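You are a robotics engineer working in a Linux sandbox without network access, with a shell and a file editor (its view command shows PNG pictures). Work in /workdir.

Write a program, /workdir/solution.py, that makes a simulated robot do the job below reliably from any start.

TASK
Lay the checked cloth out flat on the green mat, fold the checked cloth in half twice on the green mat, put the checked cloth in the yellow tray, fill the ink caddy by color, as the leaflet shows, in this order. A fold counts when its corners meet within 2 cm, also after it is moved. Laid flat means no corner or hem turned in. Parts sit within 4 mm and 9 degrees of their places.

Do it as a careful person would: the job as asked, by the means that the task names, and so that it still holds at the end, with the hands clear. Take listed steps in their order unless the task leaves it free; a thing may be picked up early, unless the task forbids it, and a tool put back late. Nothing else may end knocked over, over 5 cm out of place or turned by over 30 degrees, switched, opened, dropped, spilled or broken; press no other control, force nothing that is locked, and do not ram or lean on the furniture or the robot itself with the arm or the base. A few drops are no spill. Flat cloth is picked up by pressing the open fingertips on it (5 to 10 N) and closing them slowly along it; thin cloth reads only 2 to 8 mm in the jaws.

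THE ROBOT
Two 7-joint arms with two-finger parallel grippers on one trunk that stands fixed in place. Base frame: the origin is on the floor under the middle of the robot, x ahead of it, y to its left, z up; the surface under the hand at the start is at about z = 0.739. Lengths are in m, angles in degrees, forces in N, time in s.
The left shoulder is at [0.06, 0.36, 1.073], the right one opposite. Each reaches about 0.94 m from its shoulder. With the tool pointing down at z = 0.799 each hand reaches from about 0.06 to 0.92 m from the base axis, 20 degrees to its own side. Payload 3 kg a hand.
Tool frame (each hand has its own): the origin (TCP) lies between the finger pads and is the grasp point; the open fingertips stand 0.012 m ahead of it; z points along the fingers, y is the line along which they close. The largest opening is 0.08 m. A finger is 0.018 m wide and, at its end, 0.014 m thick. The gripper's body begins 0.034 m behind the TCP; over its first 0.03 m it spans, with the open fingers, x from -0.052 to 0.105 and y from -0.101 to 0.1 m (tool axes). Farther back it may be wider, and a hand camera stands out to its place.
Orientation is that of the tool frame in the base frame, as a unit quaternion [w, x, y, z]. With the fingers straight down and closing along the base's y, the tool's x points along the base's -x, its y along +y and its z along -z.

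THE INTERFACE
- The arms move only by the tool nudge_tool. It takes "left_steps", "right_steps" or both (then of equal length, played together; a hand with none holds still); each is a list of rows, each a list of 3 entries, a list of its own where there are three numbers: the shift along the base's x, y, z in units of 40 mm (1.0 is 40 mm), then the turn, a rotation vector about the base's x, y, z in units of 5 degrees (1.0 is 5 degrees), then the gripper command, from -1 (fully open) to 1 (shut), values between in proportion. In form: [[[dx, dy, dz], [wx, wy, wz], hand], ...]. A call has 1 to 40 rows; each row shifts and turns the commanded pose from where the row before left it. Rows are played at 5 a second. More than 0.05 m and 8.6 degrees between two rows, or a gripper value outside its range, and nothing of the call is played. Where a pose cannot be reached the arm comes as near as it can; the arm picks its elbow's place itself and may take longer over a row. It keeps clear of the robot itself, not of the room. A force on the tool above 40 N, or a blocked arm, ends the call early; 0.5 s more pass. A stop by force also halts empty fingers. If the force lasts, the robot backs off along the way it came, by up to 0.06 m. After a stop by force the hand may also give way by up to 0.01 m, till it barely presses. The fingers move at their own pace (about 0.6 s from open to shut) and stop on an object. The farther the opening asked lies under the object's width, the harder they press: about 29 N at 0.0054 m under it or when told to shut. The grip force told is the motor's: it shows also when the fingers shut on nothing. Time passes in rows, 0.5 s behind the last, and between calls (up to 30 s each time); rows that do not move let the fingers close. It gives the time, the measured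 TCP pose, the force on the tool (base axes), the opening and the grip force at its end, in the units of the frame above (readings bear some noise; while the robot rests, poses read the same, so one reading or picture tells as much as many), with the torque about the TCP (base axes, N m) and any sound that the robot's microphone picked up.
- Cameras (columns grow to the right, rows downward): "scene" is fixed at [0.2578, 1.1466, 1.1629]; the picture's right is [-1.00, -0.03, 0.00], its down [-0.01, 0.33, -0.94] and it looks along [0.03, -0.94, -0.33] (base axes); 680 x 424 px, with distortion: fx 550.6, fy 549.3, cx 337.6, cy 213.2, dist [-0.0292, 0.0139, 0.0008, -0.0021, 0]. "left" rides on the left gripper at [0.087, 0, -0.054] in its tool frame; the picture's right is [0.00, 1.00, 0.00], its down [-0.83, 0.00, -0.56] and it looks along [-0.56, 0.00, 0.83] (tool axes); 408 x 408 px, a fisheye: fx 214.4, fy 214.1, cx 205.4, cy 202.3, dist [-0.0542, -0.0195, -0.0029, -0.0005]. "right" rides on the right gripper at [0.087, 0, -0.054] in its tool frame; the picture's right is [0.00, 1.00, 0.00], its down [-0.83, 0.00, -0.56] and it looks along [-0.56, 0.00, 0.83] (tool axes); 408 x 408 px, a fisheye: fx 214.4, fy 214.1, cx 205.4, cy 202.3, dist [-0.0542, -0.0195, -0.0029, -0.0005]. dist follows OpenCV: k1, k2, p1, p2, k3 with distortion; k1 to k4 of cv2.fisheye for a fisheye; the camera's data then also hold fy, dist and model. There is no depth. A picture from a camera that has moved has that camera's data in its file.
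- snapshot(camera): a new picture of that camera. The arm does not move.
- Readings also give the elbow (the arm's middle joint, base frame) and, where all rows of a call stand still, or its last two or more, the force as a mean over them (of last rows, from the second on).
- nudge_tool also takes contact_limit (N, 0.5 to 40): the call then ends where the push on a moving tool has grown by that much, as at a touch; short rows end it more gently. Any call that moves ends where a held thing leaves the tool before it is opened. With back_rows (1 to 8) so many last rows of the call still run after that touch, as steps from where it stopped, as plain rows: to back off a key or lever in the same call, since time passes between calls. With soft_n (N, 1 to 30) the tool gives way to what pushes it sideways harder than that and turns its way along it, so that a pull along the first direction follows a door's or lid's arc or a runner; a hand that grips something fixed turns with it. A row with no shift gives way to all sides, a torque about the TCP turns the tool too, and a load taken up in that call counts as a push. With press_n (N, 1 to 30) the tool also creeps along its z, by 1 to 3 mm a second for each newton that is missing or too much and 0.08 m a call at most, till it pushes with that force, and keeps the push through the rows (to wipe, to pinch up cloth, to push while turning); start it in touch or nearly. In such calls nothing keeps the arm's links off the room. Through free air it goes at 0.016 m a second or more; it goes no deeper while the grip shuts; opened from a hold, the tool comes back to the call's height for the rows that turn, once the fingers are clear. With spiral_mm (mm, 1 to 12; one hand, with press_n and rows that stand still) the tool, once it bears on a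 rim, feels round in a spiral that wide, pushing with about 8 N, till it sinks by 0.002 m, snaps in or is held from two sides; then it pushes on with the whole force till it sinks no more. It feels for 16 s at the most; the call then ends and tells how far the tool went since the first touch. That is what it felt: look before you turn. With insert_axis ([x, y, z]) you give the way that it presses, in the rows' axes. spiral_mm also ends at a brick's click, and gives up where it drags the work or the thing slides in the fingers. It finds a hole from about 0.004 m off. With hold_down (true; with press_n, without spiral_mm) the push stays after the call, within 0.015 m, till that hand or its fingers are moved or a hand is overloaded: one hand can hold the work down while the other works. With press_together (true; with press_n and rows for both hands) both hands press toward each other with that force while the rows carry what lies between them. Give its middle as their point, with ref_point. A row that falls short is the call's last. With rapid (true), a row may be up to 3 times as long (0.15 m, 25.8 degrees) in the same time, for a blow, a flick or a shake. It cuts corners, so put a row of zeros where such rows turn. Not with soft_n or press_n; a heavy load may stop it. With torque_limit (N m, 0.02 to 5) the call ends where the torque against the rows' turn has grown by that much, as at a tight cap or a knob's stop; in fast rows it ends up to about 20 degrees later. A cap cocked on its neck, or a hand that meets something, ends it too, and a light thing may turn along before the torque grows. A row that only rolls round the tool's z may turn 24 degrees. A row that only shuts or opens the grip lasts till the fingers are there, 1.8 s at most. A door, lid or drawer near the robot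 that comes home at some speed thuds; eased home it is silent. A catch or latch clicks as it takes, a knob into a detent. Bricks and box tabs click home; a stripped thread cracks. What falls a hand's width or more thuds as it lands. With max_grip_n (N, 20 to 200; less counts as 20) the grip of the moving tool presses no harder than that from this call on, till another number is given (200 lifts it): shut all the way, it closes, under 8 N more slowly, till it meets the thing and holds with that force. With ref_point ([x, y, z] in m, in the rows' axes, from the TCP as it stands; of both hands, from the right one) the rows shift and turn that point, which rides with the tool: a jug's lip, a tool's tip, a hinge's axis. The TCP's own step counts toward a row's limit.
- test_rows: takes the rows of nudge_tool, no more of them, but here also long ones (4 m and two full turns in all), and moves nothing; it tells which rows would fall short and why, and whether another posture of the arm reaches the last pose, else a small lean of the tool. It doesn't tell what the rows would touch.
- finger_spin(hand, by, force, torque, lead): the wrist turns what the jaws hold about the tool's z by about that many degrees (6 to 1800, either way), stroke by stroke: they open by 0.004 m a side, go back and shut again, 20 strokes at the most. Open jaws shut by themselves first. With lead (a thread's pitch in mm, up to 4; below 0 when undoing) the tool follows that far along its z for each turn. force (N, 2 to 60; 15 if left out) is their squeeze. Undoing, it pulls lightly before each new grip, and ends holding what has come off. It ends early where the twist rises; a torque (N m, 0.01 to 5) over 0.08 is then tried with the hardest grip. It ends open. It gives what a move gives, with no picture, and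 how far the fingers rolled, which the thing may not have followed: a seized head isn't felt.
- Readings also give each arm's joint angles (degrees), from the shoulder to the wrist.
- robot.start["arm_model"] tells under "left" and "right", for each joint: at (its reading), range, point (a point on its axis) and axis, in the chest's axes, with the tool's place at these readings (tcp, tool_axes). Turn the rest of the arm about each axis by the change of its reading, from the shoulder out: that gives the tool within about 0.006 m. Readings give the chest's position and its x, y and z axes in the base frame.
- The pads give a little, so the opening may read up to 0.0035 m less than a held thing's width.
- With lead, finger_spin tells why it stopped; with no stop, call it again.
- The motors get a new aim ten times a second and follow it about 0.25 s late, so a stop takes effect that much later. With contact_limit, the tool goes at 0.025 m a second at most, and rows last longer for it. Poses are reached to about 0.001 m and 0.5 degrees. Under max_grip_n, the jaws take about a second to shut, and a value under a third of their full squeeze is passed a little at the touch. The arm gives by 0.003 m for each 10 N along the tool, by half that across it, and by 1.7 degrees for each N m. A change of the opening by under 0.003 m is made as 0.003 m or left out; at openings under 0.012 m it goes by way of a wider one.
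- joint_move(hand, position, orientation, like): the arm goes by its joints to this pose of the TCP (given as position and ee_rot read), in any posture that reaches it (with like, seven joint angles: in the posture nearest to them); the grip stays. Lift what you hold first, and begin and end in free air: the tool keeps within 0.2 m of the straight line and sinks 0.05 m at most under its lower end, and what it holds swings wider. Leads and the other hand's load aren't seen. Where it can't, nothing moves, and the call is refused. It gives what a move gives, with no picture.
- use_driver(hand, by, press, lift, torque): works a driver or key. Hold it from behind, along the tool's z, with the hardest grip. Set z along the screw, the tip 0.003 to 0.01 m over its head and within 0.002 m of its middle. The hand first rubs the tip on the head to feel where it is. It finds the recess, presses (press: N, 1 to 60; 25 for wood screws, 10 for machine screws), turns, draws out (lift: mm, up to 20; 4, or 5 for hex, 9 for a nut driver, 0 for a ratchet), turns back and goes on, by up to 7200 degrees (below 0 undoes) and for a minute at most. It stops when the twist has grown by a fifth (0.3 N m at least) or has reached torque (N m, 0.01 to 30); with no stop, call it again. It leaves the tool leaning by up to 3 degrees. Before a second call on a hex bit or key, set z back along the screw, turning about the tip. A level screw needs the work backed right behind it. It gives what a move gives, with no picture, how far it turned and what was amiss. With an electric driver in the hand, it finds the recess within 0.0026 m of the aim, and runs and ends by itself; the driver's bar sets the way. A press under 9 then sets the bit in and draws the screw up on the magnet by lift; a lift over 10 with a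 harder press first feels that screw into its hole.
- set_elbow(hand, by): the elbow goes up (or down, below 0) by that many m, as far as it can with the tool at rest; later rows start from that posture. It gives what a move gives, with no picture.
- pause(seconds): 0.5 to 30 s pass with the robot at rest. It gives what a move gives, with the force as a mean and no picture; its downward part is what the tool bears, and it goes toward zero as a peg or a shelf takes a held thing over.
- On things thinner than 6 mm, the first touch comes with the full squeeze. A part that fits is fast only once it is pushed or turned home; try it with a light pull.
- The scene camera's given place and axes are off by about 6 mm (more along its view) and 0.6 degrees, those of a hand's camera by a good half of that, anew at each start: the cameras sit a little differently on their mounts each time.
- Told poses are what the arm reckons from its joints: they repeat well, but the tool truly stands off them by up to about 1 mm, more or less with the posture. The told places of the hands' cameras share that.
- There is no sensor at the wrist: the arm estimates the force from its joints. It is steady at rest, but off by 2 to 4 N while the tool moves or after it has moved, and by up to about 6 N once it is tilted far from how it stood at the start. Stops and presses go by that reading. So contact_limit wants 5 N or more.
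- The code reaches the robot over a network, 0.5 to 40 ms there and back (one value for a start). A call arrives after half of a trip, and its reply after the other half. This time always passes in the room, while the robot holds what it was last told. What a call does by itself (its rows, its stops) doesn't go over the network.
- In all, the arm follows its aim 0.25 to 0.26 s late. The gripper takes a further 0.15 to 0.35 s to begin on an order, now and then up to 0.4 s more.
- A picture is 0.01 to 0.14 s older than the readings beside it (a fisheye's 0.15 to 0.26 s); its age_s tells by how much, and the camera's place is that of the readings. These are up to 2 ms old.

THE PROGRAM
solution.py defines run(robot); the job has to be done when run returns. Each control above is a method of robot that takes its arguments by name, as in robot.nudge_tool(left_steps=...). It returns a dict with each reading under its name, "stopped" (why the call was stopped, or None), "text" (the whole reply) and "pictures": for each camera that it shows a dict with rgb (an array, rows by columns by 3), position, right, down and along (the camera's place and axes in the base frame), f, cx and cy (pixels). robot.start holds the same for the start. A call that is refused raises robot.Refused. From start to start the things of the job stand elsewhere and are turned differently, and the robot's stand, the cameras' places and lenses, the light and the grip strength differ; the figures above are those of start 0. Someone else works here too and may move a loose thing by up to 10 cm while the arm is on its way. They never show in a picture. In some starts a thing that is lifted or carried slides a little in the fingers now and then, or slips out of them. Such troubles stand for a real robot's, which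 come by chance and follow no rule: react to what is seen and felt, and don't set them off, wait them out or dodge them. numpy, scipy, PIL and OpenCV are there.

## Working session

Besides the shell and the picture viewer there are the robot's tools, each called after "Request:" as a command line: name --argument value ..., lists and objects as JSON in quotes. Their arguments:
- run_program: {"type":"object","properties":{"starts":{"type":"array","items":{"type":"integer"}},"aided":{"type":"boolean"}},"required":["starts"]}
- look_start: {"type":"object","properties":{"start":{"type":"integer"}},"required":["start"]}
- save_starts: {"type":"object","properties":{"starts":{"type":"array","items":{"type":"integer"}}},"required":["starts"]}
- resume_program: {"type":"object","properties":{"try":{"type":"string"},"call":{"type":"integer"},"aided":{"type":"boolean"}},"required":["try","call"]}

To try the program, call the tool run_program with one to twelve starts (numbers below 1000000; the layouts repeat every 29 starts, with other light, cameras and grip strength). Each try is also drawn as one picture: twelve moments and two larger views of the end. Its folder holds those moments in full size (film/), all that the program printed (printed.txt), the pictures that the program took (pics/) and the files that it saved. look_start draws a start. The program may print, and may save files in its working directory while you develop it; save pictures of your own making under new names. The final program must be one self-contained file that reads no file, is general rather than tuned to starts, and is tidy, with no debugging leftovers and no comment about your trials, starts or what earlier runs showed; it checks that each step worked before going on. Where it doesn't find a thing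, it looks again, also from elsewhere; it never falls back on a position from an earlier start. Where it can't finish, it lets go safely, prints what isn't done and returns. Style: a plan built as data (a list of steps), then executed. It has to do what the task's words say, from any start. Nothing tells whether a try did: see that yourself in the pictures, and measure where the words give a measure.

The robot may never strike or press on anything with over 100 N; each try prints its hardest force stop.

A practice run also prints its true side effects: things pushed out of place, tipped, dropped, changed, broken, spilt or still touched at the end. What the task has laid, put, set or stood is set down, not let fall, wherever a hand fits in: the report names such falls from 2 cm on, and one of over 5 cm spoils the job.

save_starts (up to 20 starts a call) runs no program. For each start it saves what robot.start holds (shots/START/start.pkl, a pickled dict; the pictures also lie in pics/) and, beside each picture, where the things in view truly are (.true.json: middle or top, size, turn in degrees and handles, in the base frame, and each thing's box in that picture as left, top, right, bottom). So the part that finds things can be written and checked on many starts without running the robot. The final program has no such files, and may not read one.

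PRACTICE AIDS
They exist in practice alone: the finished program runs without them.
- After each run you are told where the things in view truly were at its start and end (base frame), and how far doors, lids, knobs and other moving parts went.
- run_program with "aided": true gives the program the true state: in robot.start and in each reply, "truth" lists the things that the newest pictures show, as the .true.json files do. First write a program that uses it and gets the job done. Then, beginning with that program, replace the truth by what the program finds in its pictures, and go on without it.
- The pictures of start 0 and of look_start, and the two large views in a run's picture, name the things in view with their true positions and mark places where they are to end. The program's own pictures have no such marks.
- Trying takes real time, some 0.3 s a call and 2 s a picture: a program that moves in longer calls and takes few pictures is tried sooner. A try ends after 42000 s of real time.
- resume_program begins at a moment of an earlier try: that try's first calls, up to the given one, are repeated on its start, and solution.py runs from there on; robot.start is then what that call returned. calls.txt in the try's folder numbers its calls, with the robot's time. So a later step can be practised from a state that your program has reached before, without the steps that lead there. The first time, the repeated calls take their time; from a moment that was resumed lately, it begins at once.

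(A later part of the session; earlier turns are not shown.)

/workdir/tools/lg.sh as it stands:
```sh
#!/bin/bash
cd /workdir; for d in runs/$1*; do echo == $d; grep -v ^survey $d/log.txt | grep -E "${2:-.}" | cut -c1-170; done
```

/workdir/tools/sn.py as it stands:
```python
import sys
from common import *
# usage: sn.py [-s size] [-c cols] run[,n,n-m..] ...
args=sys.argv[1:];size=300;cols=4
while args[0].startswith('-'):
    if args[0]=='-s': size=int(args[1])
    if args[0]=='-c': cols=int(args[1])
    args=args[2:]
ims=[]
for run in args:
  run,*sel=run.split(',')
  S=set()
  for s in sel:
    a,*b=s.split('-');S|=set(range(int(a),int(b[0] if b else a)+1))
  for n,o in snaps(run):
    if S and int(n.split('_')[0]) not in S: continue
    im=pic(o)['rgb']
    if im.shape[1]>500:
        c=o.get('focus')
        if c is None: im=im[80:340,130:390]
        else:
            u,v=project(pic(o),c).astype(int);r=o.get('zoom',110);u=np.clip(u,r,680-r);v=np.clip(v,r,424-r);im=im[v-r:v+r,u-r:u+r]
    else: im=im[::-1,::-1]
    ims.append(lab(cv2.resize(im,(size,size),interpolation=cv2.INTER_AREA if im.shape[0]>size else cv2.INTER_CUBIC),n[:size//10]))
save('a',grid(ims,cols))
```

Request:
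run_program --starts '[0,5,7,1,2,8,3,9,10,11]' --aided true

```text
start 0: the program ran to its end; ended at 310 s after 179 calls; force stops 0; side effects: ink cloth is still touched; picture: runs/089_start0/film.png
truly, at the start (base frame, m): checked cloth middle [0.328, 0.424, 0.734], its own corners [[0.221, 0.569, 0.667], [0.217, 0.268, 0.691], [0.48, 0.283, 0.742], [0.459, 0.585, 0.74]], 89% lying open; green mat top [0.433, 0.11, 0.741], turned -91.0 degrees; yellow tray top [0.581, 0.479, 0.743], turned -79.0 degrees; pink ink cube middle [0.265, -0.217, 0.75], turned -97.0 degrees; pink dauber middle [0.362, -0.264, 0.765], turned -29.0 degrees; pink ink refill middle [0.402, -0.15, 0.769], turned -87.0 degrees; yellow ink cube middle [0.3, -0.275, 0.75], turned 171.0 degrees; yellow dauber middle [0.316, -0.115, 0.765], turned -15.0 degrees; yellow ink refill middle [0.414, -0.245, 0.769], turned -78.0 degrees; blue ink cube middle [0.259, -0.155, 0.75], turned 32.0 degrees; blue dauber middle [0.318, -0.182, 0.765], turned -92.0 degrees; blue ink refill middle [0.356, -0.317, 0.769], turned -41.0 degrees; ink caddy leaflet middle [0.772, -0.036, 0.872], turned -104.0 degrees; oak ink caddy middle [0.526, -0.216, 0.75], turned -91.0 degrees; yellow tray middle [0.581, 0.479, 0.753], turned -79.0 degrees
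truly, at the end (base frame, m): checked cloth middle [0.287, 0.027, 0.747], its own corners [[0.216, -0.054, 0.74], [0.238, -0.049, 0.755], [0.231, -0.059, 0.751], [0.228, -0.05, 0.743]], 27% lying open; green mat top [0.433, 0.11, 0.741], turned -91.0 degrees; yellow tray top [0.581, 0.479, 0.743], turned -79.0 degrees; pink ink cube middle [0.265, -0.217, 0.75], turned -97.0 degrees; pink dauber middle [0.362, -0.264, 0.765], turned -29.0 degrees; pink ink refill middle [0.402, -0.15, 0.769], turned -87.0 degrees; yellow ink cube middle [0.3, -0.275, 0.75], turned 171.0 degrees; yellow dauber middle [0.316, -0.115, 0.765], turned -15.0 degrees; yellow ink refill middle [0.414, -0.245, 0.769], turned -78.0 degrees; blue ink cube middle [0.259, -0.155, 0.75], turned 32.0 degrees; blue dauber middle [0.318, -0.182, 0.765], turned -92.0 degrees; blue ink refill middle [0.356, -0.317, 0.769], turned -41.0 degrees; oak ink caddy middle [0.526, -0.216, 0.75], turned -91.0 degrees; blue album page middle [0.563, -0.612, 0.744], turned -92.0 degrees
CRASH Trouble('the fingers did not catch all layers of the cloth') [('stow', 1105), ('_t', 1941), ('_w', 1899), ('take_overhang', 923)]

start 5: the program ran to its end; ended at 207 s after 123 calls; force stops 0; side effects: none; picture: runs/089_start5/film.png
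truly, at the start (base frame, m): checked cloth middle [0.365, 0.325, 0.732], its own corners [[0.281, 0.491, 0.668], [0.256, 0.192, 0.665], [0.488, 0.16, 0.743], [0.519, 0.461, 0.741]], 83% lying open; green mat top [0.449, -0.013, 0.742], turned -96.0 degrees; yellow tray top [0.659, 0.288, 0.744], turned -105.0 degrees; pink ink cube middle [0.335, -0.282, 0.75], turned 35.0 degrees; pink dauber middle [0.379, -0.371, 0.766], turned 0.0 degrees; pink ink refill middle [0.405, -0.255, 0.77], turned 51.0 degrees; yellow ink cube middle [0.23, -0.397, 0.75], turned 109.0 degrees; yellow dauber middle [0.276, -0.313, 0.766], turned -92.0 degrees; yellow ink refill middle [0.304, -0.402, 0.77], turned 77.0 degrees; blue ink cube middle [0.276, -0.242, 0.75], turned -88.0 degrees; blue dauber middle [0.33, -0.348, 0.766], turned 88.0 degrees; blue ink refill middle [0.223, -0.264, 0.77], turned -114.0 degrees; ink caddy leaflet middle [0.771, -0.235, 0.873], turned -90.0 degrees; oak ink caddy middle [0.512, -0.346, 0.751], turned -96.0 degrees; yellow tray middle [0.659, 0.288, 0.754], turned -105.0 degrees
truly, at the end (base frame, m): checked cloth middle [0.373, 0.024, 0.744], its own corners [[0.52, -0.067, 0.743], [0.221, -0.034, 0.733], [0.223, -0.034, 0.736], [0.518, -0.057, 0.745]], 53% lying open; green mat top [0.449, -0.013, 0.742], turned -96.0 degrees; yellow tray top [0.659, 0.288, 0.744], turned -105.0 degrees; pink ink cube middle [0.335, -0.282, 0.75], turned 35.0 degrees; pink dauber middle [0.379, -0.371, 0.766], turned 0.0 degrees; pink ink refill middle [0.405, -0.255, 0.77], turned 51.0 degrees; yellow ink cube middle [0.23, -0.397, 0.75], turned 109.0 degrees; yellow dauber middle [0.276, -0.313, 0.766], turned -92.0 degrees; yellow ink refill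 middle [0.304, -0.402, 0.77], turned 77.0 degrees; blue ink cube middle [0.276, -0.242, 0.75], turned -88.0 degrees; blue dauber middle [0.33, -0.348, 0.766], turned 88.0 degrees; blue ink refill middle [0.223, -0.264, 0.77], turned -114.0 degrees; folded blue baby t-shirt middle [0.505, 0.579, 0.769]; folded blue baby t-shirt middle [0.499, 0.573, 0.749]; yellow tray middle [0.659, 0.288, 0.754], turned -105.0 degrees; oak ink caddy middle [0.512, -0.346, 0.751], turned -96.0 degrees
CRASH Trouble('a hand cannot reach its goal') [('_t', 1941), ('_w', 1899), ('take_overhang', 919), ('move', 388)]

start 7: the program ran to its end; ended at 319 s after 192 calls; force stops 0; side effects: none; picture: runs/089_start7/film.png
truly, at the start (base frame, m): checked cloth middle [0.627, 0.322, 0.735], its own corners [[0.534, 0.498, 0.689], [0.515, 0.198, 0.665], [0.743, 0.151, 0.744], [0.79, 0.45, 0.742]], 86% lying open; green mat top [0.715, -0.021, 0.743], turned -94.0 degrees; yellow tray top [0.883, 0.296, 0.745], turned -95.0 degrees; pink ink cube middle [0.62, -0.446, 0.752], turned -3.0 degrees; pink dauber middle [0.556, -0.293, 0.767], turned -155.0 degrees; pink ink refill middle [0.558, -0.361, 0.771], turned -154.0 degrees; yellow ink cube middle [0.538, -0.417, 0.752], turned -50.0 degrees; yellow dauber middle [0.646, -0.24, 0.767], turned 27.0 degrees; yellow ink refill middle [0.625, -0.372, 0.771], turned -96.0 degrees; blue ink cube middle [0.67, -0.396, 0.752], turned -172.0 degrees; blue dauber middle [0.661, -0.32, 0.767], turned 61.0 degrees; blue ink refill middle [0.673, -0.448, 0.771], turned -91.0 degrees; oak ink caddy middle [0.787, -0.352, 0.752], turned -94.0 degrees
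truly, at the end (base frame, m): checked cloth middle [0.857, 0.296, 0.759], its own corners [[0.8, 0.224, 0.772], [0.819, 0.216, 0.774], [0.822, 0.211, 0.765], [0.809, 0.228, 0.771]], 26% lying open; green mat top [0.715, -0.021, 0.743], turned -94.0 degrees; yellow tray top [0.883, 0.296, 0.745], turned -95.0 degrees; pink ink cube middle [0.62, -0.446, 0.752], turned -3.0 degrees; pink dauber middle [0.556, -0.293, 0.767], turned -155.0 degrees; pink ink refill middle [0.558, -0.361, 0.771], turned -154.0 degrees; yellow ink cube middle [0.538, -0.417, 0.752], turned -50.0 degrees; yellow dauber middle [0.646, -0.24, 0.767], turned 27.0 degrees; yellow ink refill middle [0.625, -0.372, 0.771], turned -96.0 degrees; blue ink cube middle [0.67, -0.396, 0.752], turned -172.0 degrees; blue dauber middle [0.661, -0.32, 0.767], turned 61.0 degrees; blue ink refill middle [0.673, -0.448, 0.771], turned -91.0 degrees; yellow tray middle [0.883, 0.296, 0.755], turned -95.0 degrees; folded blue baby t-shirt middle [0.75, 0.566, 0.751]; folded blue baby t-shirt middle [0.756, 0.572, 0.77]
CRASH Refused('row 9 steps farther than a row can; nothing moved') [('_pl', 1845), ('play', 349), ('call', 68), ('_answer', 54)]

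start 1: the program ran to its end; ended at 305 s after 182 calls; force stops 0; side effects: none; picture: runs/089_start1/film.png
truly, at the start (base frame, m): checked cloth middle [0.368, 0.483, 0.728], its own corners [[0.255, 0.632, 0.669], [0.271, 0.331, 0.674], [0.52, 0.344, 0.736], [0.498, 0.645, 0.734]], 88% lying open; green mat top [0.493, 0.154, 0.735], turned -87.0 degrees; yellow tray top [0.636, 0.489, 0.737], turned -98.0 degrees; pink ink cube middle [0.346, -0.169, 0.744], turned 147.0 degrees; pink dauber middle [0.404, -0.158, 0.759], turned 121.0 degrees; pink ink refill middle [0.467, -0.12, 0.763], turned -83.0 degrees; yellow ink cube middle [0.329, -0.251, 0.744], turned -7.0 degrees; yellow dauber middle [0.39, -0.102, 0.759], turned -155.0 degrees; yellow ink refill middle [0.459, -0.168, 0.763], turned -171.0 degrees; blue ink cube middle [0.455, -0.219, 0.744], turned 49.0 degrees; blue dauber middle [0.397, -0.262, 0.759], turned -72.0 degrees; blue ink refill middle [0.464, -0.279, 0.763], turned -136.0 degrees; yellow tray middle [0.636, 0.489, 0.747], turned -98.0 degrees; oak ink caddy middle [0.605, -0.166, 0.744], turned -87.0 degrees; folded blue baby t-shirt middle [0.462, 0.747, 0.762]
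truly, at the end (base frame, m): checked cloth middle [0.612, 0.484, 0.746], its own corners [[0.534, 0.44, 0.739], [0.561, 0.417, 0.749], [0.57, 0.419, 0.746], [0.556, 0.422, 0.746]], 19% lying open; green mat top [0.493, 0.154, 0.735], turned -87.0 degrees; yellow tray top [0.636, 0.489, 0.737], turned -98.0 degrees; pink ink cube middle [0.346, -0.169, 0.744], turned 147.0 degrees; pink dauber middle [0.404, -0.158, 0.759], turned 121.0 degrees; pink ink refill middle [0.467, -0.12, 0.763], turned -83.0 degrees; yellow ink cube middle [0.329, -0.251, 0.744], turned -7.0 degrees; yellow dauber middle [0.39, -0.102, 0.759], turned -155.0 degrees; yellow ink refill middle [0.459, -0.168, 0.763], turned -171.0 degrees; blue ink cube middle [0.455, -0.219, 0.744], turned 49.0 degrees; blue dauber middle [0.397, -0.262, 0.759], turned -72.0 degrees; blue ink refill middle [0.464, -0.279, 0.763], turned -136.0 degrees; yellow tray middle [0.636, 0.489, 0.747], turned -98.0 degrees; folded blue baby t-shirt middle [0.462, 0.747, 0.762]; folded blue baby t-shirt middle [0.457, 0.741, 0.743]; oak ink caddy middle [0.605, -0.166, 0.744], turned -87.0 degrees

start 2: the program ran to its end; ended at 252 s after 156 calls; force stops 0; side effects: ink cloth is still touched; picture: runs/089_start2/film.png
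truly, at the start (base frame, m): checked cloth middle [0.51, 0.307, 0.736], its own corners [[0.386, 0.465, 0.695], [0.42, 0.168, 0.667], [0.654, 0.159, 0.744], [0.639, 0.458, 0.761]], 86% lying open; green mat top [0.653, 0.005, 0.743], turned -84.0 degrees; yellow tray top [0.749, 0.385, 0.745], turned -82.0 degrees; pink ink cube middle [0.603, -0.45, 0.751], turned 2.0 degrees; pink dauber middle [0.613, -0.398, 0.767], turned -86.0 degrees; pink ink refill middle [0.542, -0.25, 0.771], turned 33.0 degrees; yellow ink cube middle [0.528, -0.401, 0.751], turned -85.0 degrees; yellow dauber middle [0.556, -0.331, 0.767], turned 116.0 degrees; yellow ink refill middle [0.657, -0.344, 0.771], turned 4.0 degrees; blue ink cube middle [0.61, -0.257, 0.751], turned 98.0 degrees; blue dauber middle [0.659, -0.257, 0.767], turned -86.0 degrees; blue ink refill middle [0.683, -0.407, 0.771], turned -60.0 degrees; yellow tray middle [0.749, 0.385, 0.755], turned -82.0 degrees; oak ink caddy middle [0.786, -0.307, 0.752], turned -84.0 degrees
truly, at the end (base frame, m): checked cloth middle [0.499, 0.02, 0.751], its own corners [[0.441, -0.059, 0.769], [0.454, -0.052, 0.78], [0.454, -0.067, 0.766], [0.447, -0.054, 0.765]], 26% lying open; green mat top [0.653, 0.005, 0.743], turned -84.0 degrees; yellow tray top [0.749, 0.385, 0.745], turned -82.0 degrees; pink ink cube middle [0.603, -0.45, 0.751], turned 2.0 degrees; pink dauber middle [0.613, -0.398, 0.767], turned -86.0 degrees; pink ink refill middle [0.542, -0.25, 0.771], turned 33.0 degrees; yellow ink cube middle [0.528, -0.401, 0.751], turned -85.0 degrees; yellow dauber middle [0.556, -0.331, 0.767], turned 116.0 degrees; yellow ink refill middle [0.657, -0.344, 0.771], turned 4.0 degrees; blue ink cube middle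 [0.61, -0.257, 0.751], turned 98.0 degrees; blue dauber middle [0.659, -0.257, 0.767], turned -86.0 degrees; blue ink refill middle [0.683, -0.407, 0.771], turned -60.0 degrees
CRASH Trouble('the fingers did not catch all layers of the cloth') [('stow', 1105), ('_t', 1941), ('_w', 1899), ('take_overhang', 923)]

start 8: the program ran to its end; ended at 303 s after 183 calls; force stops 0; side effects: none; picture: runs/089_start8/film.png
truly, at the start (base frame, m): checked cloth middle [0.363, 0.378, 0.737], its own corners [[0.259, 0.538, 0.681], [0.272, 0.236, 0.667], [0.502, 0.226, 0.747], [0.503, 0.529, 0.745]], 84% lying open; green mat top [0.494, 0.043, 0.746], turned -88.0 degrees; yellow tray top [0.642, 0.406, 0.748], turned -98.0 degrees; pink ink cube middle [0.347, -0.26, 0.755], turned -90.0 degrees; pink dauber middle [0.471, -0.352, 0.77], turned -20.0 degrees; pink ink refill middle [0.468, -0.221, 0.774], turned -158.0 degrees; yellow ink cube middle [0.337, -0.377, 0.755], turned -72.0 degrees; yellow dauber middle [0.403, -0.217, 0.77], turned -149.0 degrees; yellow ink refill middle [0.386, -0.36, 0.774], turned -98.0 degrees; blue ink cube middle [0.346, -0.193, 0.755], turned -11.0 degrees; blue dauber middle [0.47, -0.271, 0.77], turned -74.0 degrees; blue ink refill middle [0.56, -0.392, 0.774], turned -82.0 degrees; oak ink caddy middle [0.603, -0.278, 0.755], turned -88.0 degrees; ink caddy leaflet middle [0.85, -0.051, 0.877], turned -99.0 degrees; yellow tray middle [0.642, 0.406, 0.758], turned -98.0 degrees
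truly, at the end (base frame, m): checked cloth middle [0.607, 0.417, 0.757], its own corners [[0.564, 0.342, 0.75], [0.544, 0.35, 0.76], [0.547, 0.342, 0.753], [0.572, 0.346, 0.752]], 23% lying open; green mat top [0.494, 0.043, 0.746], turned -88.0 degrees; yellow tray top [0.642, 0.406, 0.748], turned -98.0 degrees; pink ink cube middle [0.347, -0.26, 0.755], turned -90.0 degrees; pink dauber middle [0.471, -0.352, 0.77], turned -20.0 degrees; pink ink refill middle [0.468, -0.221, 0.774], turned -158.0 degrees; yellow ink cube middle [0.337, -0.377, 0.755], turned -72.0 degrees; yellow dauber middle [0.403, -0.217, 0.77], turned -149.0 degrees; yellow ink refill middle [0.386, -0.36, 0.774], turned -98.0 degrees; blue ink cube middle [0.346, -0.193, 0.755], turned -11.0 degrees; blue dauber middle [0.47, -0.271, 0.77], turned -74.0 degrees; blue ink refill middle [0.56, -0.392, 0.774], turned -82.0 degrees; yellow tray middle [0.642, 0.406, 0.758], turned -98.0 degrees; folded blue baby t-shirt middle [0.467, 0.636, 0.773]; folded blue baby t-shirt middle [0.462, 0.63, 0.754]; oak ink caddy middle [0.603, -0.278, 0.755], turned -88.0 degrees

start 3: the program ran to its end; ended at 284 s after 168 calls; force stops 0; side effects: ink cloth is still touched; picture: runs/089_start3/film.png
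truly, at the start (base frame, m): checked cloth middle [0.618, 0.273, 0.731], its own corners [[0.529, 0.449, 0.682], [0.5, 0.151, 0.663], [0.731, 0.099, 0.741], [0.784, 0.397, 0.738]], 86% lying open; green mat top [0.689, -0.094, 0.739], turned -97.0 degrees; yellow tray top [0.88, 0.222, 0.741], turned -109.0 degrees; pink ink cube middle [0.485, -0.4, 0.747], turned -158.0 degrees; pink dauber middle [0.611, -0.484, 0.763], turned 113.0 degrees; pink ink refill middle [0.617, -0.405, 0.767], turned 163.0 degrees; yellow ink cube middle [0.472, -0.463, 0.747], turned 125.0 degrees; yellow dauber middle [0.621, -0.361, 0.763], turned 176.0 degrees; yellow ink refill middle [0.545, -0.464, 0.767], turned 87.0 degrees; blue ink cube middle [0.533, -0.348, 0.747], turned -96.0 degrees; blue dauber middle [0.569, -0.409, 0.763], turned -173.0 degrees; blue ink refill middle [0.641, -0.309, 0.767], turned 3.0 degrees; yellow tray middle [0.88, 0.222, 0.751], turned -109.0 degrees; oak ink caddy middle [0.749, -0.428, 0.748], turned -97.0 degrees
truly, at the end (base frame, m): checked cloth middle [0.544, -0.046, 0.745], its own corners [[0.467, -0.117, 0.747], [0.483, -0.118, 0.761], [0.475, -0.12, 0.752], [0.475, -0.115, 0.748]], 25% lying open; green mat top [0.689, -0.094, 0.739], turned -97.0 degrees; yellow tray top [0.88, 0.222, 0.741], turned -109.0 degrees; pink ink cube middle [0.485, -0.4, 0.747], turned -158.0 degrees; pink dauber middle [0.611, -0.484, 0.763], turned 113.0 degrees; pink ink refill middle [0.617, -0.405, 0.767], turned 163.0 degrees; yellow ink cube middle [0.472, -0.463, 0.747], turned 125.0 degrees; yellow dauber middle [0.621, -0.361, 0.763], turned 176.0 degrees; yellow ink refill middle [0.545, -0.464, 0.767], turned 87.0 degrees; blue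 ink cube middle [0.533, -0.348, 0.747], turned -96.0 degrees; blue dauber middle [0.569, -0.409, 0.763], turned -173.0 degrees; blue ink refill middle [0.641, -0.309, 0.767], turned 3.0 degrees
CRASH Trouble('the fingers did not catch all layers of the cloth') [('stow', 1105), ('_t', 1941), ('_w', 1899), ('take_overhang', 923)]

start 9: the program ran to its end; ended at 280 s after 175 calls; force stops 0; side effects: none; picture: runs/089_start9/film.png
truly, at the start (base frame, m): checked cloth middle [0.47, 0.434, 0.748], its own corners [[0.359, 0.582, 0.684], [0.361, 0.284, 0.698], [0.622, 0.301, 0.751], [0.596, 0.592, 0.78]], 84% lying open; green mat top [0.583, 0.126, 0.75], turned -89.0 degrees; yellow tray top [0.675, 0.472, 0.752], turned -92.0 degrees; pink ink cube middle [0.425, -0.186, 0.758], turned -110.0 degrees; pink dauber middle [0.496, -0.255, 0.774], turned -93.0 degrees; pink ink refill middle [0.486, -0.195, 0.778], turned -4.0 degrees; yellow ink cube middle [0.438, -0.264, 0.758], turned 162.0 degrees; yellow dauber middle [0.559, -0.132, 0.774], turned -91.0 degrees; yellow ink refill middle [0.503, -0.094, 0.778], turned 106.0 degrees; blue ink cube middle [0.435, -0.12, 0.758], turned 167.0 degrees; blue dauber middle [0.567, -0.188, 0.774], turned 41.0 degrees; blue ink refill middle [0.551, -0.246, 0.778], turned -86.0 degrees; oak ink caddy middle [0.683, -0.198, 0.759], turned -89.0 degrees; yellow tray middle [0.675, 0.472, 0.762], turned -92.0 degrees; ink caddy leaflet middle [0.921, 0.01, 0.88], turned -100.0 degrees
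truly, at the end (base frame, m): checked cloth middle [0.633, 0.488, 0.761], its own corners [[0.572, 0.43, 0.784], [0.571, 0.412, 0.758], [0.571, 0.41, 0.755], [0.575, 0.429, 0.754]], 25% lying open; green mat top [0.583, 0.126, 0.75], turned -89.0 degrees; yellow tray top [0.668, 0.471, 0.752], turned -93.0 degrees; pink ink cube middle [0.425, -0.186, 0.758], turned -110.0 degrees; pink dauber middle [0.496, -0.255, 0.774], turned -93.0 degrees; pink ink refill middle [0.486, -0.195, 0.778], turned -4.0 degrees; yellow ink cube middle [0.438, -0.264, 0.758], turned 162.0 degrees; yellow dauber middle [0.559, -0.132, 0.774], turned -91.0 degrees; yellow ink refill middle [0.503, -0.094, 0.778], turned 106.0 degrees; blue ink cube middle [0.435, -0.12, 0.758], turned 167.0 degrees; blue dauber middle [0.567, -0.188, 0.774], turned 41.0 degrees; blue ink refill middle [0.551, -0.246, 0.778], turned -86.0 degrees; yellow tray middle [0.668, 0.471, 0.762], turned -93.0 degrees; folded blue baby t-shirt middle [0.572, 0.72, 0.776]; folded blue baby t-shirt middle [0.567, 0.714, 0.757]; oak ink caddy middle [0.683, -0.198, 0.759], turned -89.0 degrees

start 10: the program ran to its end; ended at 303 s after 184 calls; force stops 0; side effects: none; picture: runs/089_start10/film.png
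truly, at the start (base frame, m): checked cloth middle [0.359, 0.494, 0.74], its own corners [[0.254, 0.656, 0.688], [0.271, 0.356, 0.664], [0.497, 0.34, 0.751], [0.5, 0.643, 0.749]], 84% lying open; green mat top [0.503, 0.151, 0.75], turned -86.0 degrees; yellow tray top [0.648, 0.495, 0.752], turned -95.0 degrees; pink ink cube middle [0.348, -0.173, 0.758], turned 76.0 degrees; pink dauber middle [0.486, -0.238, 0.774], turned -99.0 degrees; pink ink refill middle [0.493, -0.184, 0.778], turned -78.0 degrees; yellow ink cube middle [0.368, -0.25, 0.758], turned -133.0 degrees; yellow dauber middle [0.421, -0.089, 0.774], turned 131.0 degrees; yellow ink refill middle [0.409, -0.186, 0.778], turned -143.0 degrees; blue ink cube middle [0.36, -0.088, 0.758], turned -47.0 degrees; blue dauber middle [0.486, -0.133, 0.774], turned -53.0 degrees; blue ink refill middle [0.404, -0.142, 0.778], turned -93.0 degrees; oak ink caddy middle [0.623, -0.166, 0.759], turned -86.0 degrees; ink caddy leaflet middle [0.842, 0.033, 0.881], turned -80.0 degrees; yellow tray middle [0.648, 0.495, 0.762], turned -95.0 degrees
truly, at the end (base frame, m): checked cloth middle [0.604, 0.497, 0.762], its own corners [[0.551, 0.416, 0.757], [0.551, 0.423, 0.763], [0.555, 0.416, 0.762], [0.556, 0.424, 0.759]], 24% lying open; green mat top [0.503, 0.151, 0.75], turned -86.0 degrees; yellow tray top [0.648, 0.495, 0.752], turned -95.0 degrees; pink ink cube middle [0.348, -0.173, 0.758], turned 76.0 degrees; pink dauber middle [0.486, -0.238, 0.774], turned -99.0 degrees; pink ink refill middle [0.493, -0.184, 0.778], turned -78.0 degrees; yellow ink cube middle [0.368, -0.25, 0.758], turned -133.0 degrees; yellow dauber middle [0.421, -0.089, 0.774], turned 131.0 degrees; yellow ink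 refill middle [0.409, -0.186, 0.778], turned -143.0 degrees; blue ink cube middle [0.36, -0.088, 0.758], turned -47.0 degrees; blue dauber middle [0.486, -0.133, 0.774], turned -53.0 degrees; blue ink refill middle [0.404, -0.142, 0.778], turned -93.0 degrees; yellow tray middle [0.648, 0.495, 0.762], turned -95.0 degrees; folded blue baby t-shirt middle [0.456, 0.744, 0.777]; folded blue baby t-shirt middle [0.451, 0.737, 0.757]; oak ink caddy middle [0.623, -0.166, 0.759], turned -86.0 degrees

start 11: the program ran to its end; ended at 294 s after 186 calls; force stops 0; side effects: none; picture: runs/089_start11/film.png
truly, at the start (base frame, m): checked cloth middle [0.451, 0.392, 0.727], its own corners [[0.341, 0.535, 0.66], [0.342, 0.234, 0.686], [0.607, 0.255, 0.735], [0.579, 0.556, 0.733]], 90% lying open; green mat top [0.561, 0.062, 0.734], turned -90.0 degrees; yellow tray top [0.708, 0.434, 0.736], turned -95.0 degrees; pink ink cube middle [0.409, -0.253, 0.742], turned -110.0 degrees; pink dauber middle [0.539, -0.321, 0.758], turned -89.0 degrees; pink ink refill middle [0.546, -0.223, 0.762], turned -165.0 degrees; yellow ink cube middle [0.428, -0.386, 0.742], turned -45.0 degrees; yellow dauber middle [0.524, -0.156, 0.759], turned 158.0 degrees; yellow ink refill middle [0.519, -0.278, 0.762], turned -167.0 degrees; blue ink cube middle [0.468, -0.154, 0.744], turned -49.0 degrees; blue dauber middle [0.49, -0.22, 0.758], turned -7.0 degrees; blue ink refill middle [0.426, -0.324, 0.762], turned 34.0 degrees; oak ink caddy middle [0.658, -0.263, 0.743], turned -90.0 degrees; yellow tray middle [0.708, 0.434, 0.746], turned -95.0 degrees; ink caddy leaflet middle [0.903, 0.0, 0.865], turned -94.0 degrees
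truly, at the end (base frame, m): checked cloth middle [0.663, 0.436, 0.747], its own corners [[0.609, 0.36, 0.737], [0.603, 0.362, 0.765], [0.605, 0.361, 0.743], [0.618, 0.364, 0.74]], 23% lying open; green mat top [0.561, 0.062, 0.734], turned -90.0 degrees; yellow tray top [0.706, 0.434, 0.736], turned -95.0 degrees; pink ink cube middle [0.409, -0.253, 0.742], turned -110.0 degrees; pink dauber middle [0.539, -0.321, 0.758], turned -89.0 degrees; pink ink refill middle [0.546, -0.223, 0.762], turned -165.0 degrees; yellow ink cube middle [0.428, -0.386, 0.742], turned -45.0 degrees; yellow dauber middle [0.524, -0.156, 0.759], turned 158.0 degrees; yellow ink refill middle [0.519, -0.278, 0.762], turned -167.0 degrees; blue ink cube middle [0.468, -0.154, 0.744], turned -49.0 degrees; blue dauber middle [0.49, -0.22, 0.758], turned -7.0 degrees; blue ink refill middle [0.426, -0.324, 0.762], turned 34.0 degrees; yellow tray middle [0.706, 0.434, 0.746], turned -95.0 degrees; folded blue baby t-shirt middle [0.557, 0.657, 0.761]; folded blue baby t-shirt middle [0.551, 0.65, 0.741]; oak ink caddy middle [0.658, -0.263, 0.743], turned -90.0 degrees
```

```bash
cd /workdir && tools/lg.sh 089 '^V|hold|tilt|take_over|released|pat|!!' | cut -c1-110
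```

```text
== runs/089_start0
V -0.03 edge -0.2045
161 c92 #23 pat HALF [[12,1,-2],[-1,-3,-2]] top 13 0.52
   hold right 90 0 0.03 -22
227 c129 #29 take_overhang 2.8 HALF [[2,-11,-2],[-3,2,-7]] top 40 0.51
   tilt 19
236 c134 #31 released ALL4 19 [[5,4,-2],[-4,-1,-7],[-1,-13,-9]] top 29
248 c140 #32 pat ALL4 18 [[9,7,-4],[-1,3,-8],[2,-9,-10]] top 30 0.28
   hold left -90 0 -0.09 20
310 c178 #38 take_overhang 1.8 ALL4 27 [[-7,-10,-4],[-10,-1,-12],[-22,-5,-15]] top 27 0.27
   tilt 20
== runs/089_start1
V -0.03 edge -0.2035
148 c88 #23 pat HALF [[9,4,-2],[-3,-5,-1]] top 11 0.52
   hold right 90 0 0.00 -22
190 c116 #29 take_overhang 2.7 HALF [[4,-8,-2],[-5,4,-2]] top 30 0.51
   tilt 30
198 c121 #31 released ALL4 25 [[3,-4,-9],[2,-12,-12],[5,-20,-14]] top 29
214 c127 #32 pat ALL4 25 [[3,-4,-9],[2,-11,-12],[5,-20,-14]] top 29 0.27
   hold left -90 0 -0.09 20
264 c156 #38 take_overhang 4.4 ALL4 17 [[-1,-2,-3],[-6,0,-2],[-17,-2,-1]] top 27 0.25
   tilt 31
285 c170 #44 released ALL4 53 [[5,1,-3],[-15,3,-16],[-33,32,-23]] top 52
302 c178 #46 pat ALL4 42 [[9,3,-3],[-6,4,-3],[-30,19,-10]] top 37 0.19
== runs/089_start10
V -0.045 edge -0.2045
146 c85 #23 pat HALF [[10,2,-2],[-1,-1,-1]] top 14 0.53
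   hold left -90 0 -0.09 -22
186 c112 #29 take_overhang 2.8 HALF [[2,-10,-2],[-1,1,-7]] top 40 0.51
   tilt 30
195 c117 #31 released ALL4 18 [[4,2,-3],[-4,-4,-7],[-1,-14,-9]] top 30
204 c121 #32 pat ALL4 16 [[7,5,-3],[0,2,-7],[3,-9,-9]] top 30 0.27
   hold left -90 0 -0.09 20
261 c158 #40 take_overhang 5.3 ALL4 14 [[3,-10,-8],[1,-1,-10],[-7,-2,-4]] top 38 0.26
   tilt 30
282 c172 #46 released ALL4 17 [[8,-7,-6],[7,1,-14],[-3,-2,-17]] top 51
299 c180 #48 pat ALL4 10 [[5,-7,-1],[5,1,-4],[1,-7,-6]] top 57 0.24
== runs/089_start11
V -0.045 edge -0.2045
142 c87 #23 pat HALF [[9,4,-2],[-1,-8,-1]] top 13 0.52
   hold left -90 0 0.03 -22
181 c114 #29 take_overhang 2.7 HALF [[5,-8,-2],[-5,3,0]] top 34 0.5
   tilt 30
190 c119 #31 released ALL4 11 [[-2,-1,-2],[-6,1,-6],[0,-8,-8]] top 30
199 c123 #32 pat ALL4 11 [[2,3,-1],[-4,8,-5],[2,-1,-7]] top 23 0.27
   hold left -90 0 0.03 20
254 c160 #40 take_overhang 5.1 ALL4 16 [[1,-3,-6],[4,2,-15],[-2,-1,-9]] top 45 0.26
   tilt 31
274 c174 #46 released ALL4 16 [[1,-1,-2],[13,4,-9],[3,-3,-8]] top 51
290 c182 #48 pat ALL4 29 [[2,-1,-22],[15,3,-25],[6,-1,-28]] top 54 0.23
== runs/089_start2
V -0.01 edge -0.2045
150 c89 #23 pat HALF [[8,2,-1],[0,-1,-1]] top 14 0.53
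   hold left -90 0 0.12 -12
194 c118 #29 take_overhang 2.7 HALF [[2,-8,-1],[-3,1,-6]] top 36 0.51
   tilt 30
203 c123 #31 released ALL4 22 [[5,5,-2],[-8,-6,-7],[-5,-15,-8]] top 26
213 c128 #32 pat ALL4 18 [[13,9,-2],[2,2,-7],[5,-7,-8]] top 29 0.27
   hold left -90 0 0.03 20
252 c155 #38 take_overhang 4.1 ALL4 21 [[-2,-15,-14],[-7,-1,-15],[-14,-6,-11]] top 38 0.26
   tilt 30
== runs/089_start3
V -0.01 edge -0.2055
168 c100 #25 pat HALF [[9,2,-2],[-3,-2,-1]] top 12 0.52
   hold right 90 0 0.00 -12
211 c127 #31 take_overhang 2.6 HALF [[3,-8,-2],[-3,4,-3]] top 34 0.51
   tilt 30
220 c132 #33 released ALL4 21 [[4,-2,-12],[1,-5,-15],[4,-13,-17]] top 30
230 c137 #34 pat ALL4 23 [[6,-2,-14],[2,-4,-17],[6,-11,-19]] top 30 0.27
   hold left -90 -12 0.03 20
283 c167 #40 take_overhang 4.1 ALL4 21 [[-8,-3,-9],[-8,2,-13],[-16,-1,-14]] top 26 0.25
   tilt 32
== runs/089_start5
V -0.03 edge -0.2045
155 c89 #23 pat HALF [[10,3,-2],[-1,-2,-1]] top 12 0.52
   hold right 90 0 0.03 -22
   !! 205.3 take_overhang.move.glide right hand out of reach, approached as far as the arm can: row 5 (row 5: 
   !! 206.0 take_overhang.move.glide right hand out of reach, approached as far as the arm can: row 1 (row 1: 
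   !! 206.7 take_overhang.move.glide right hand out of reach, approached as far as the arm can: row 1 (row 1: 
   !! 207.4 take_overhang.move.glide right hand out of reach, approached as far as the arm can: row 1 (row 1: 
207 c122 #29 take_overhang HALF [[3,-10,-2],[-2,0,-3]] top 13 0.53
   tilt 22
== runs/089_start7
V -0.03 edge -0.2055
170 c101 #25 pat HALF [[9,3,-2],[3,1,-2]] top 13 0.53
   hold right 90 0 0.00 -2
212 c129 #31 take_overhang 2.7 HALF [[3,-9,-2],[-3,-2,-8]] top 39 0.51
   tilt 30
   !! 219.7 _w.run.fold_again right hand out of reach, approached as far as the arm can: row 7 (row 7: the arm
221 c134 #33 released ALL4 27 [[6,3,2],[-6,-7,-12],[-3,-17,-14]] top 30
232 c140 #34 pat ALL4 27 [[8,8,2],[-4,-4,-11],[1,-13,-13]] top 32 0.28
   hold left -90 0 0.03 20
286 c170 #40 take_overhang 4.6 ALL4 22 [[4,-11,-9],[-2,7,-5],[-10,4,0]] top 37 0.26
   tilt 31
306 c184 #46 released ALL4 26 [[3,-5,-9],[-11,11,-3],[-20,6,-2]] top 53
318 c192 #48 pat ALL4 26 [[3,-5,-9],[-11,11,-3],[-20,6,-2]] top 53 0.26
== runs/089_start8
V -0.01 edge -0.2035
151 c89 #23 pat HALF [[8,3,-2],[-1,-3,-1]] top 14 0.53
   hold right 90 0 0.03 -22
198 c119 #29 take_overhang 2.5 HALF [[4,-9,-2],[-3,2,-4]] top 35 0.51
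   tilt 30
207 c124 #31 released ALL4 18 [[3,4,0],[-7,-1,-7],[-3,-10,-9]] top 26
222 c130 #32 pat ALL4 15 [[7,5,0],[-3,3,-6],[1,-6,-8]] top 24 0.27
   hold left -90 0 -0.03 20
262 c157 #38 take_overhang 4.3 ALL4 17 [[-4,-9,-11],[-8,2,-14],[-14,-2,-10]] top 43 0.25
   tilt 30
283 c171 #44 released ALL4 25 [[-2,-6,-2],[-7,7,-21],[-17,4,-18]] top 39
299 c179 #46 pat ALL4 29 [[4,-8,-7],[28,0,-8],[21,-5,-10]] top 34 0.23
== runs/089_start9
V -0.01 edge -0.2035
143 c86 #23 pat HALF [[12,4,-1],[-1,-5,-1]] top 11 0.52
   hold left -90 0 0.00 -22
182 c113 #29 take_overhang 2.7 HALF [[4,-12,-1],[-5,1,-2]] top 39 0.5
   tilt 30
190 c118 #31 released ALL4 17 [[0,2,-2],[-13,-1,-6],[-9,-12,-7]] top 32
200 c122 #32 pat ALL4 21 [[-2,2,-3],[-19,-1,-6],[-16,-12,-7]] top 20 0.28
   hold left -90 0 -0.06 20
240 c149 #38 take_overhang 4.7 ALL4 20 [[-1,1,-6],[-1,19,-7],[-9,18,0]] top 34 0.25
   tilt 31
260 c163 #44 released ALL4 33 [[6,-3,-4],[3,16,-21],[-18,18,-13]] top 49
276 c171 #46 pat ALL4 35 [[0,-2,-3],[3,17,-4],[0,18,26]] top 42 0.25
```

```bash
cd /workdir/tools && python3 sn.py -s 290 -c 6 089_start10,42,43,45,47,33 089_start1,31,40,41,43,45 089_start3,33,34 089_start8,40,41,43,45 089_start0,39 089_start2,39
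```

```text
(no output)
```

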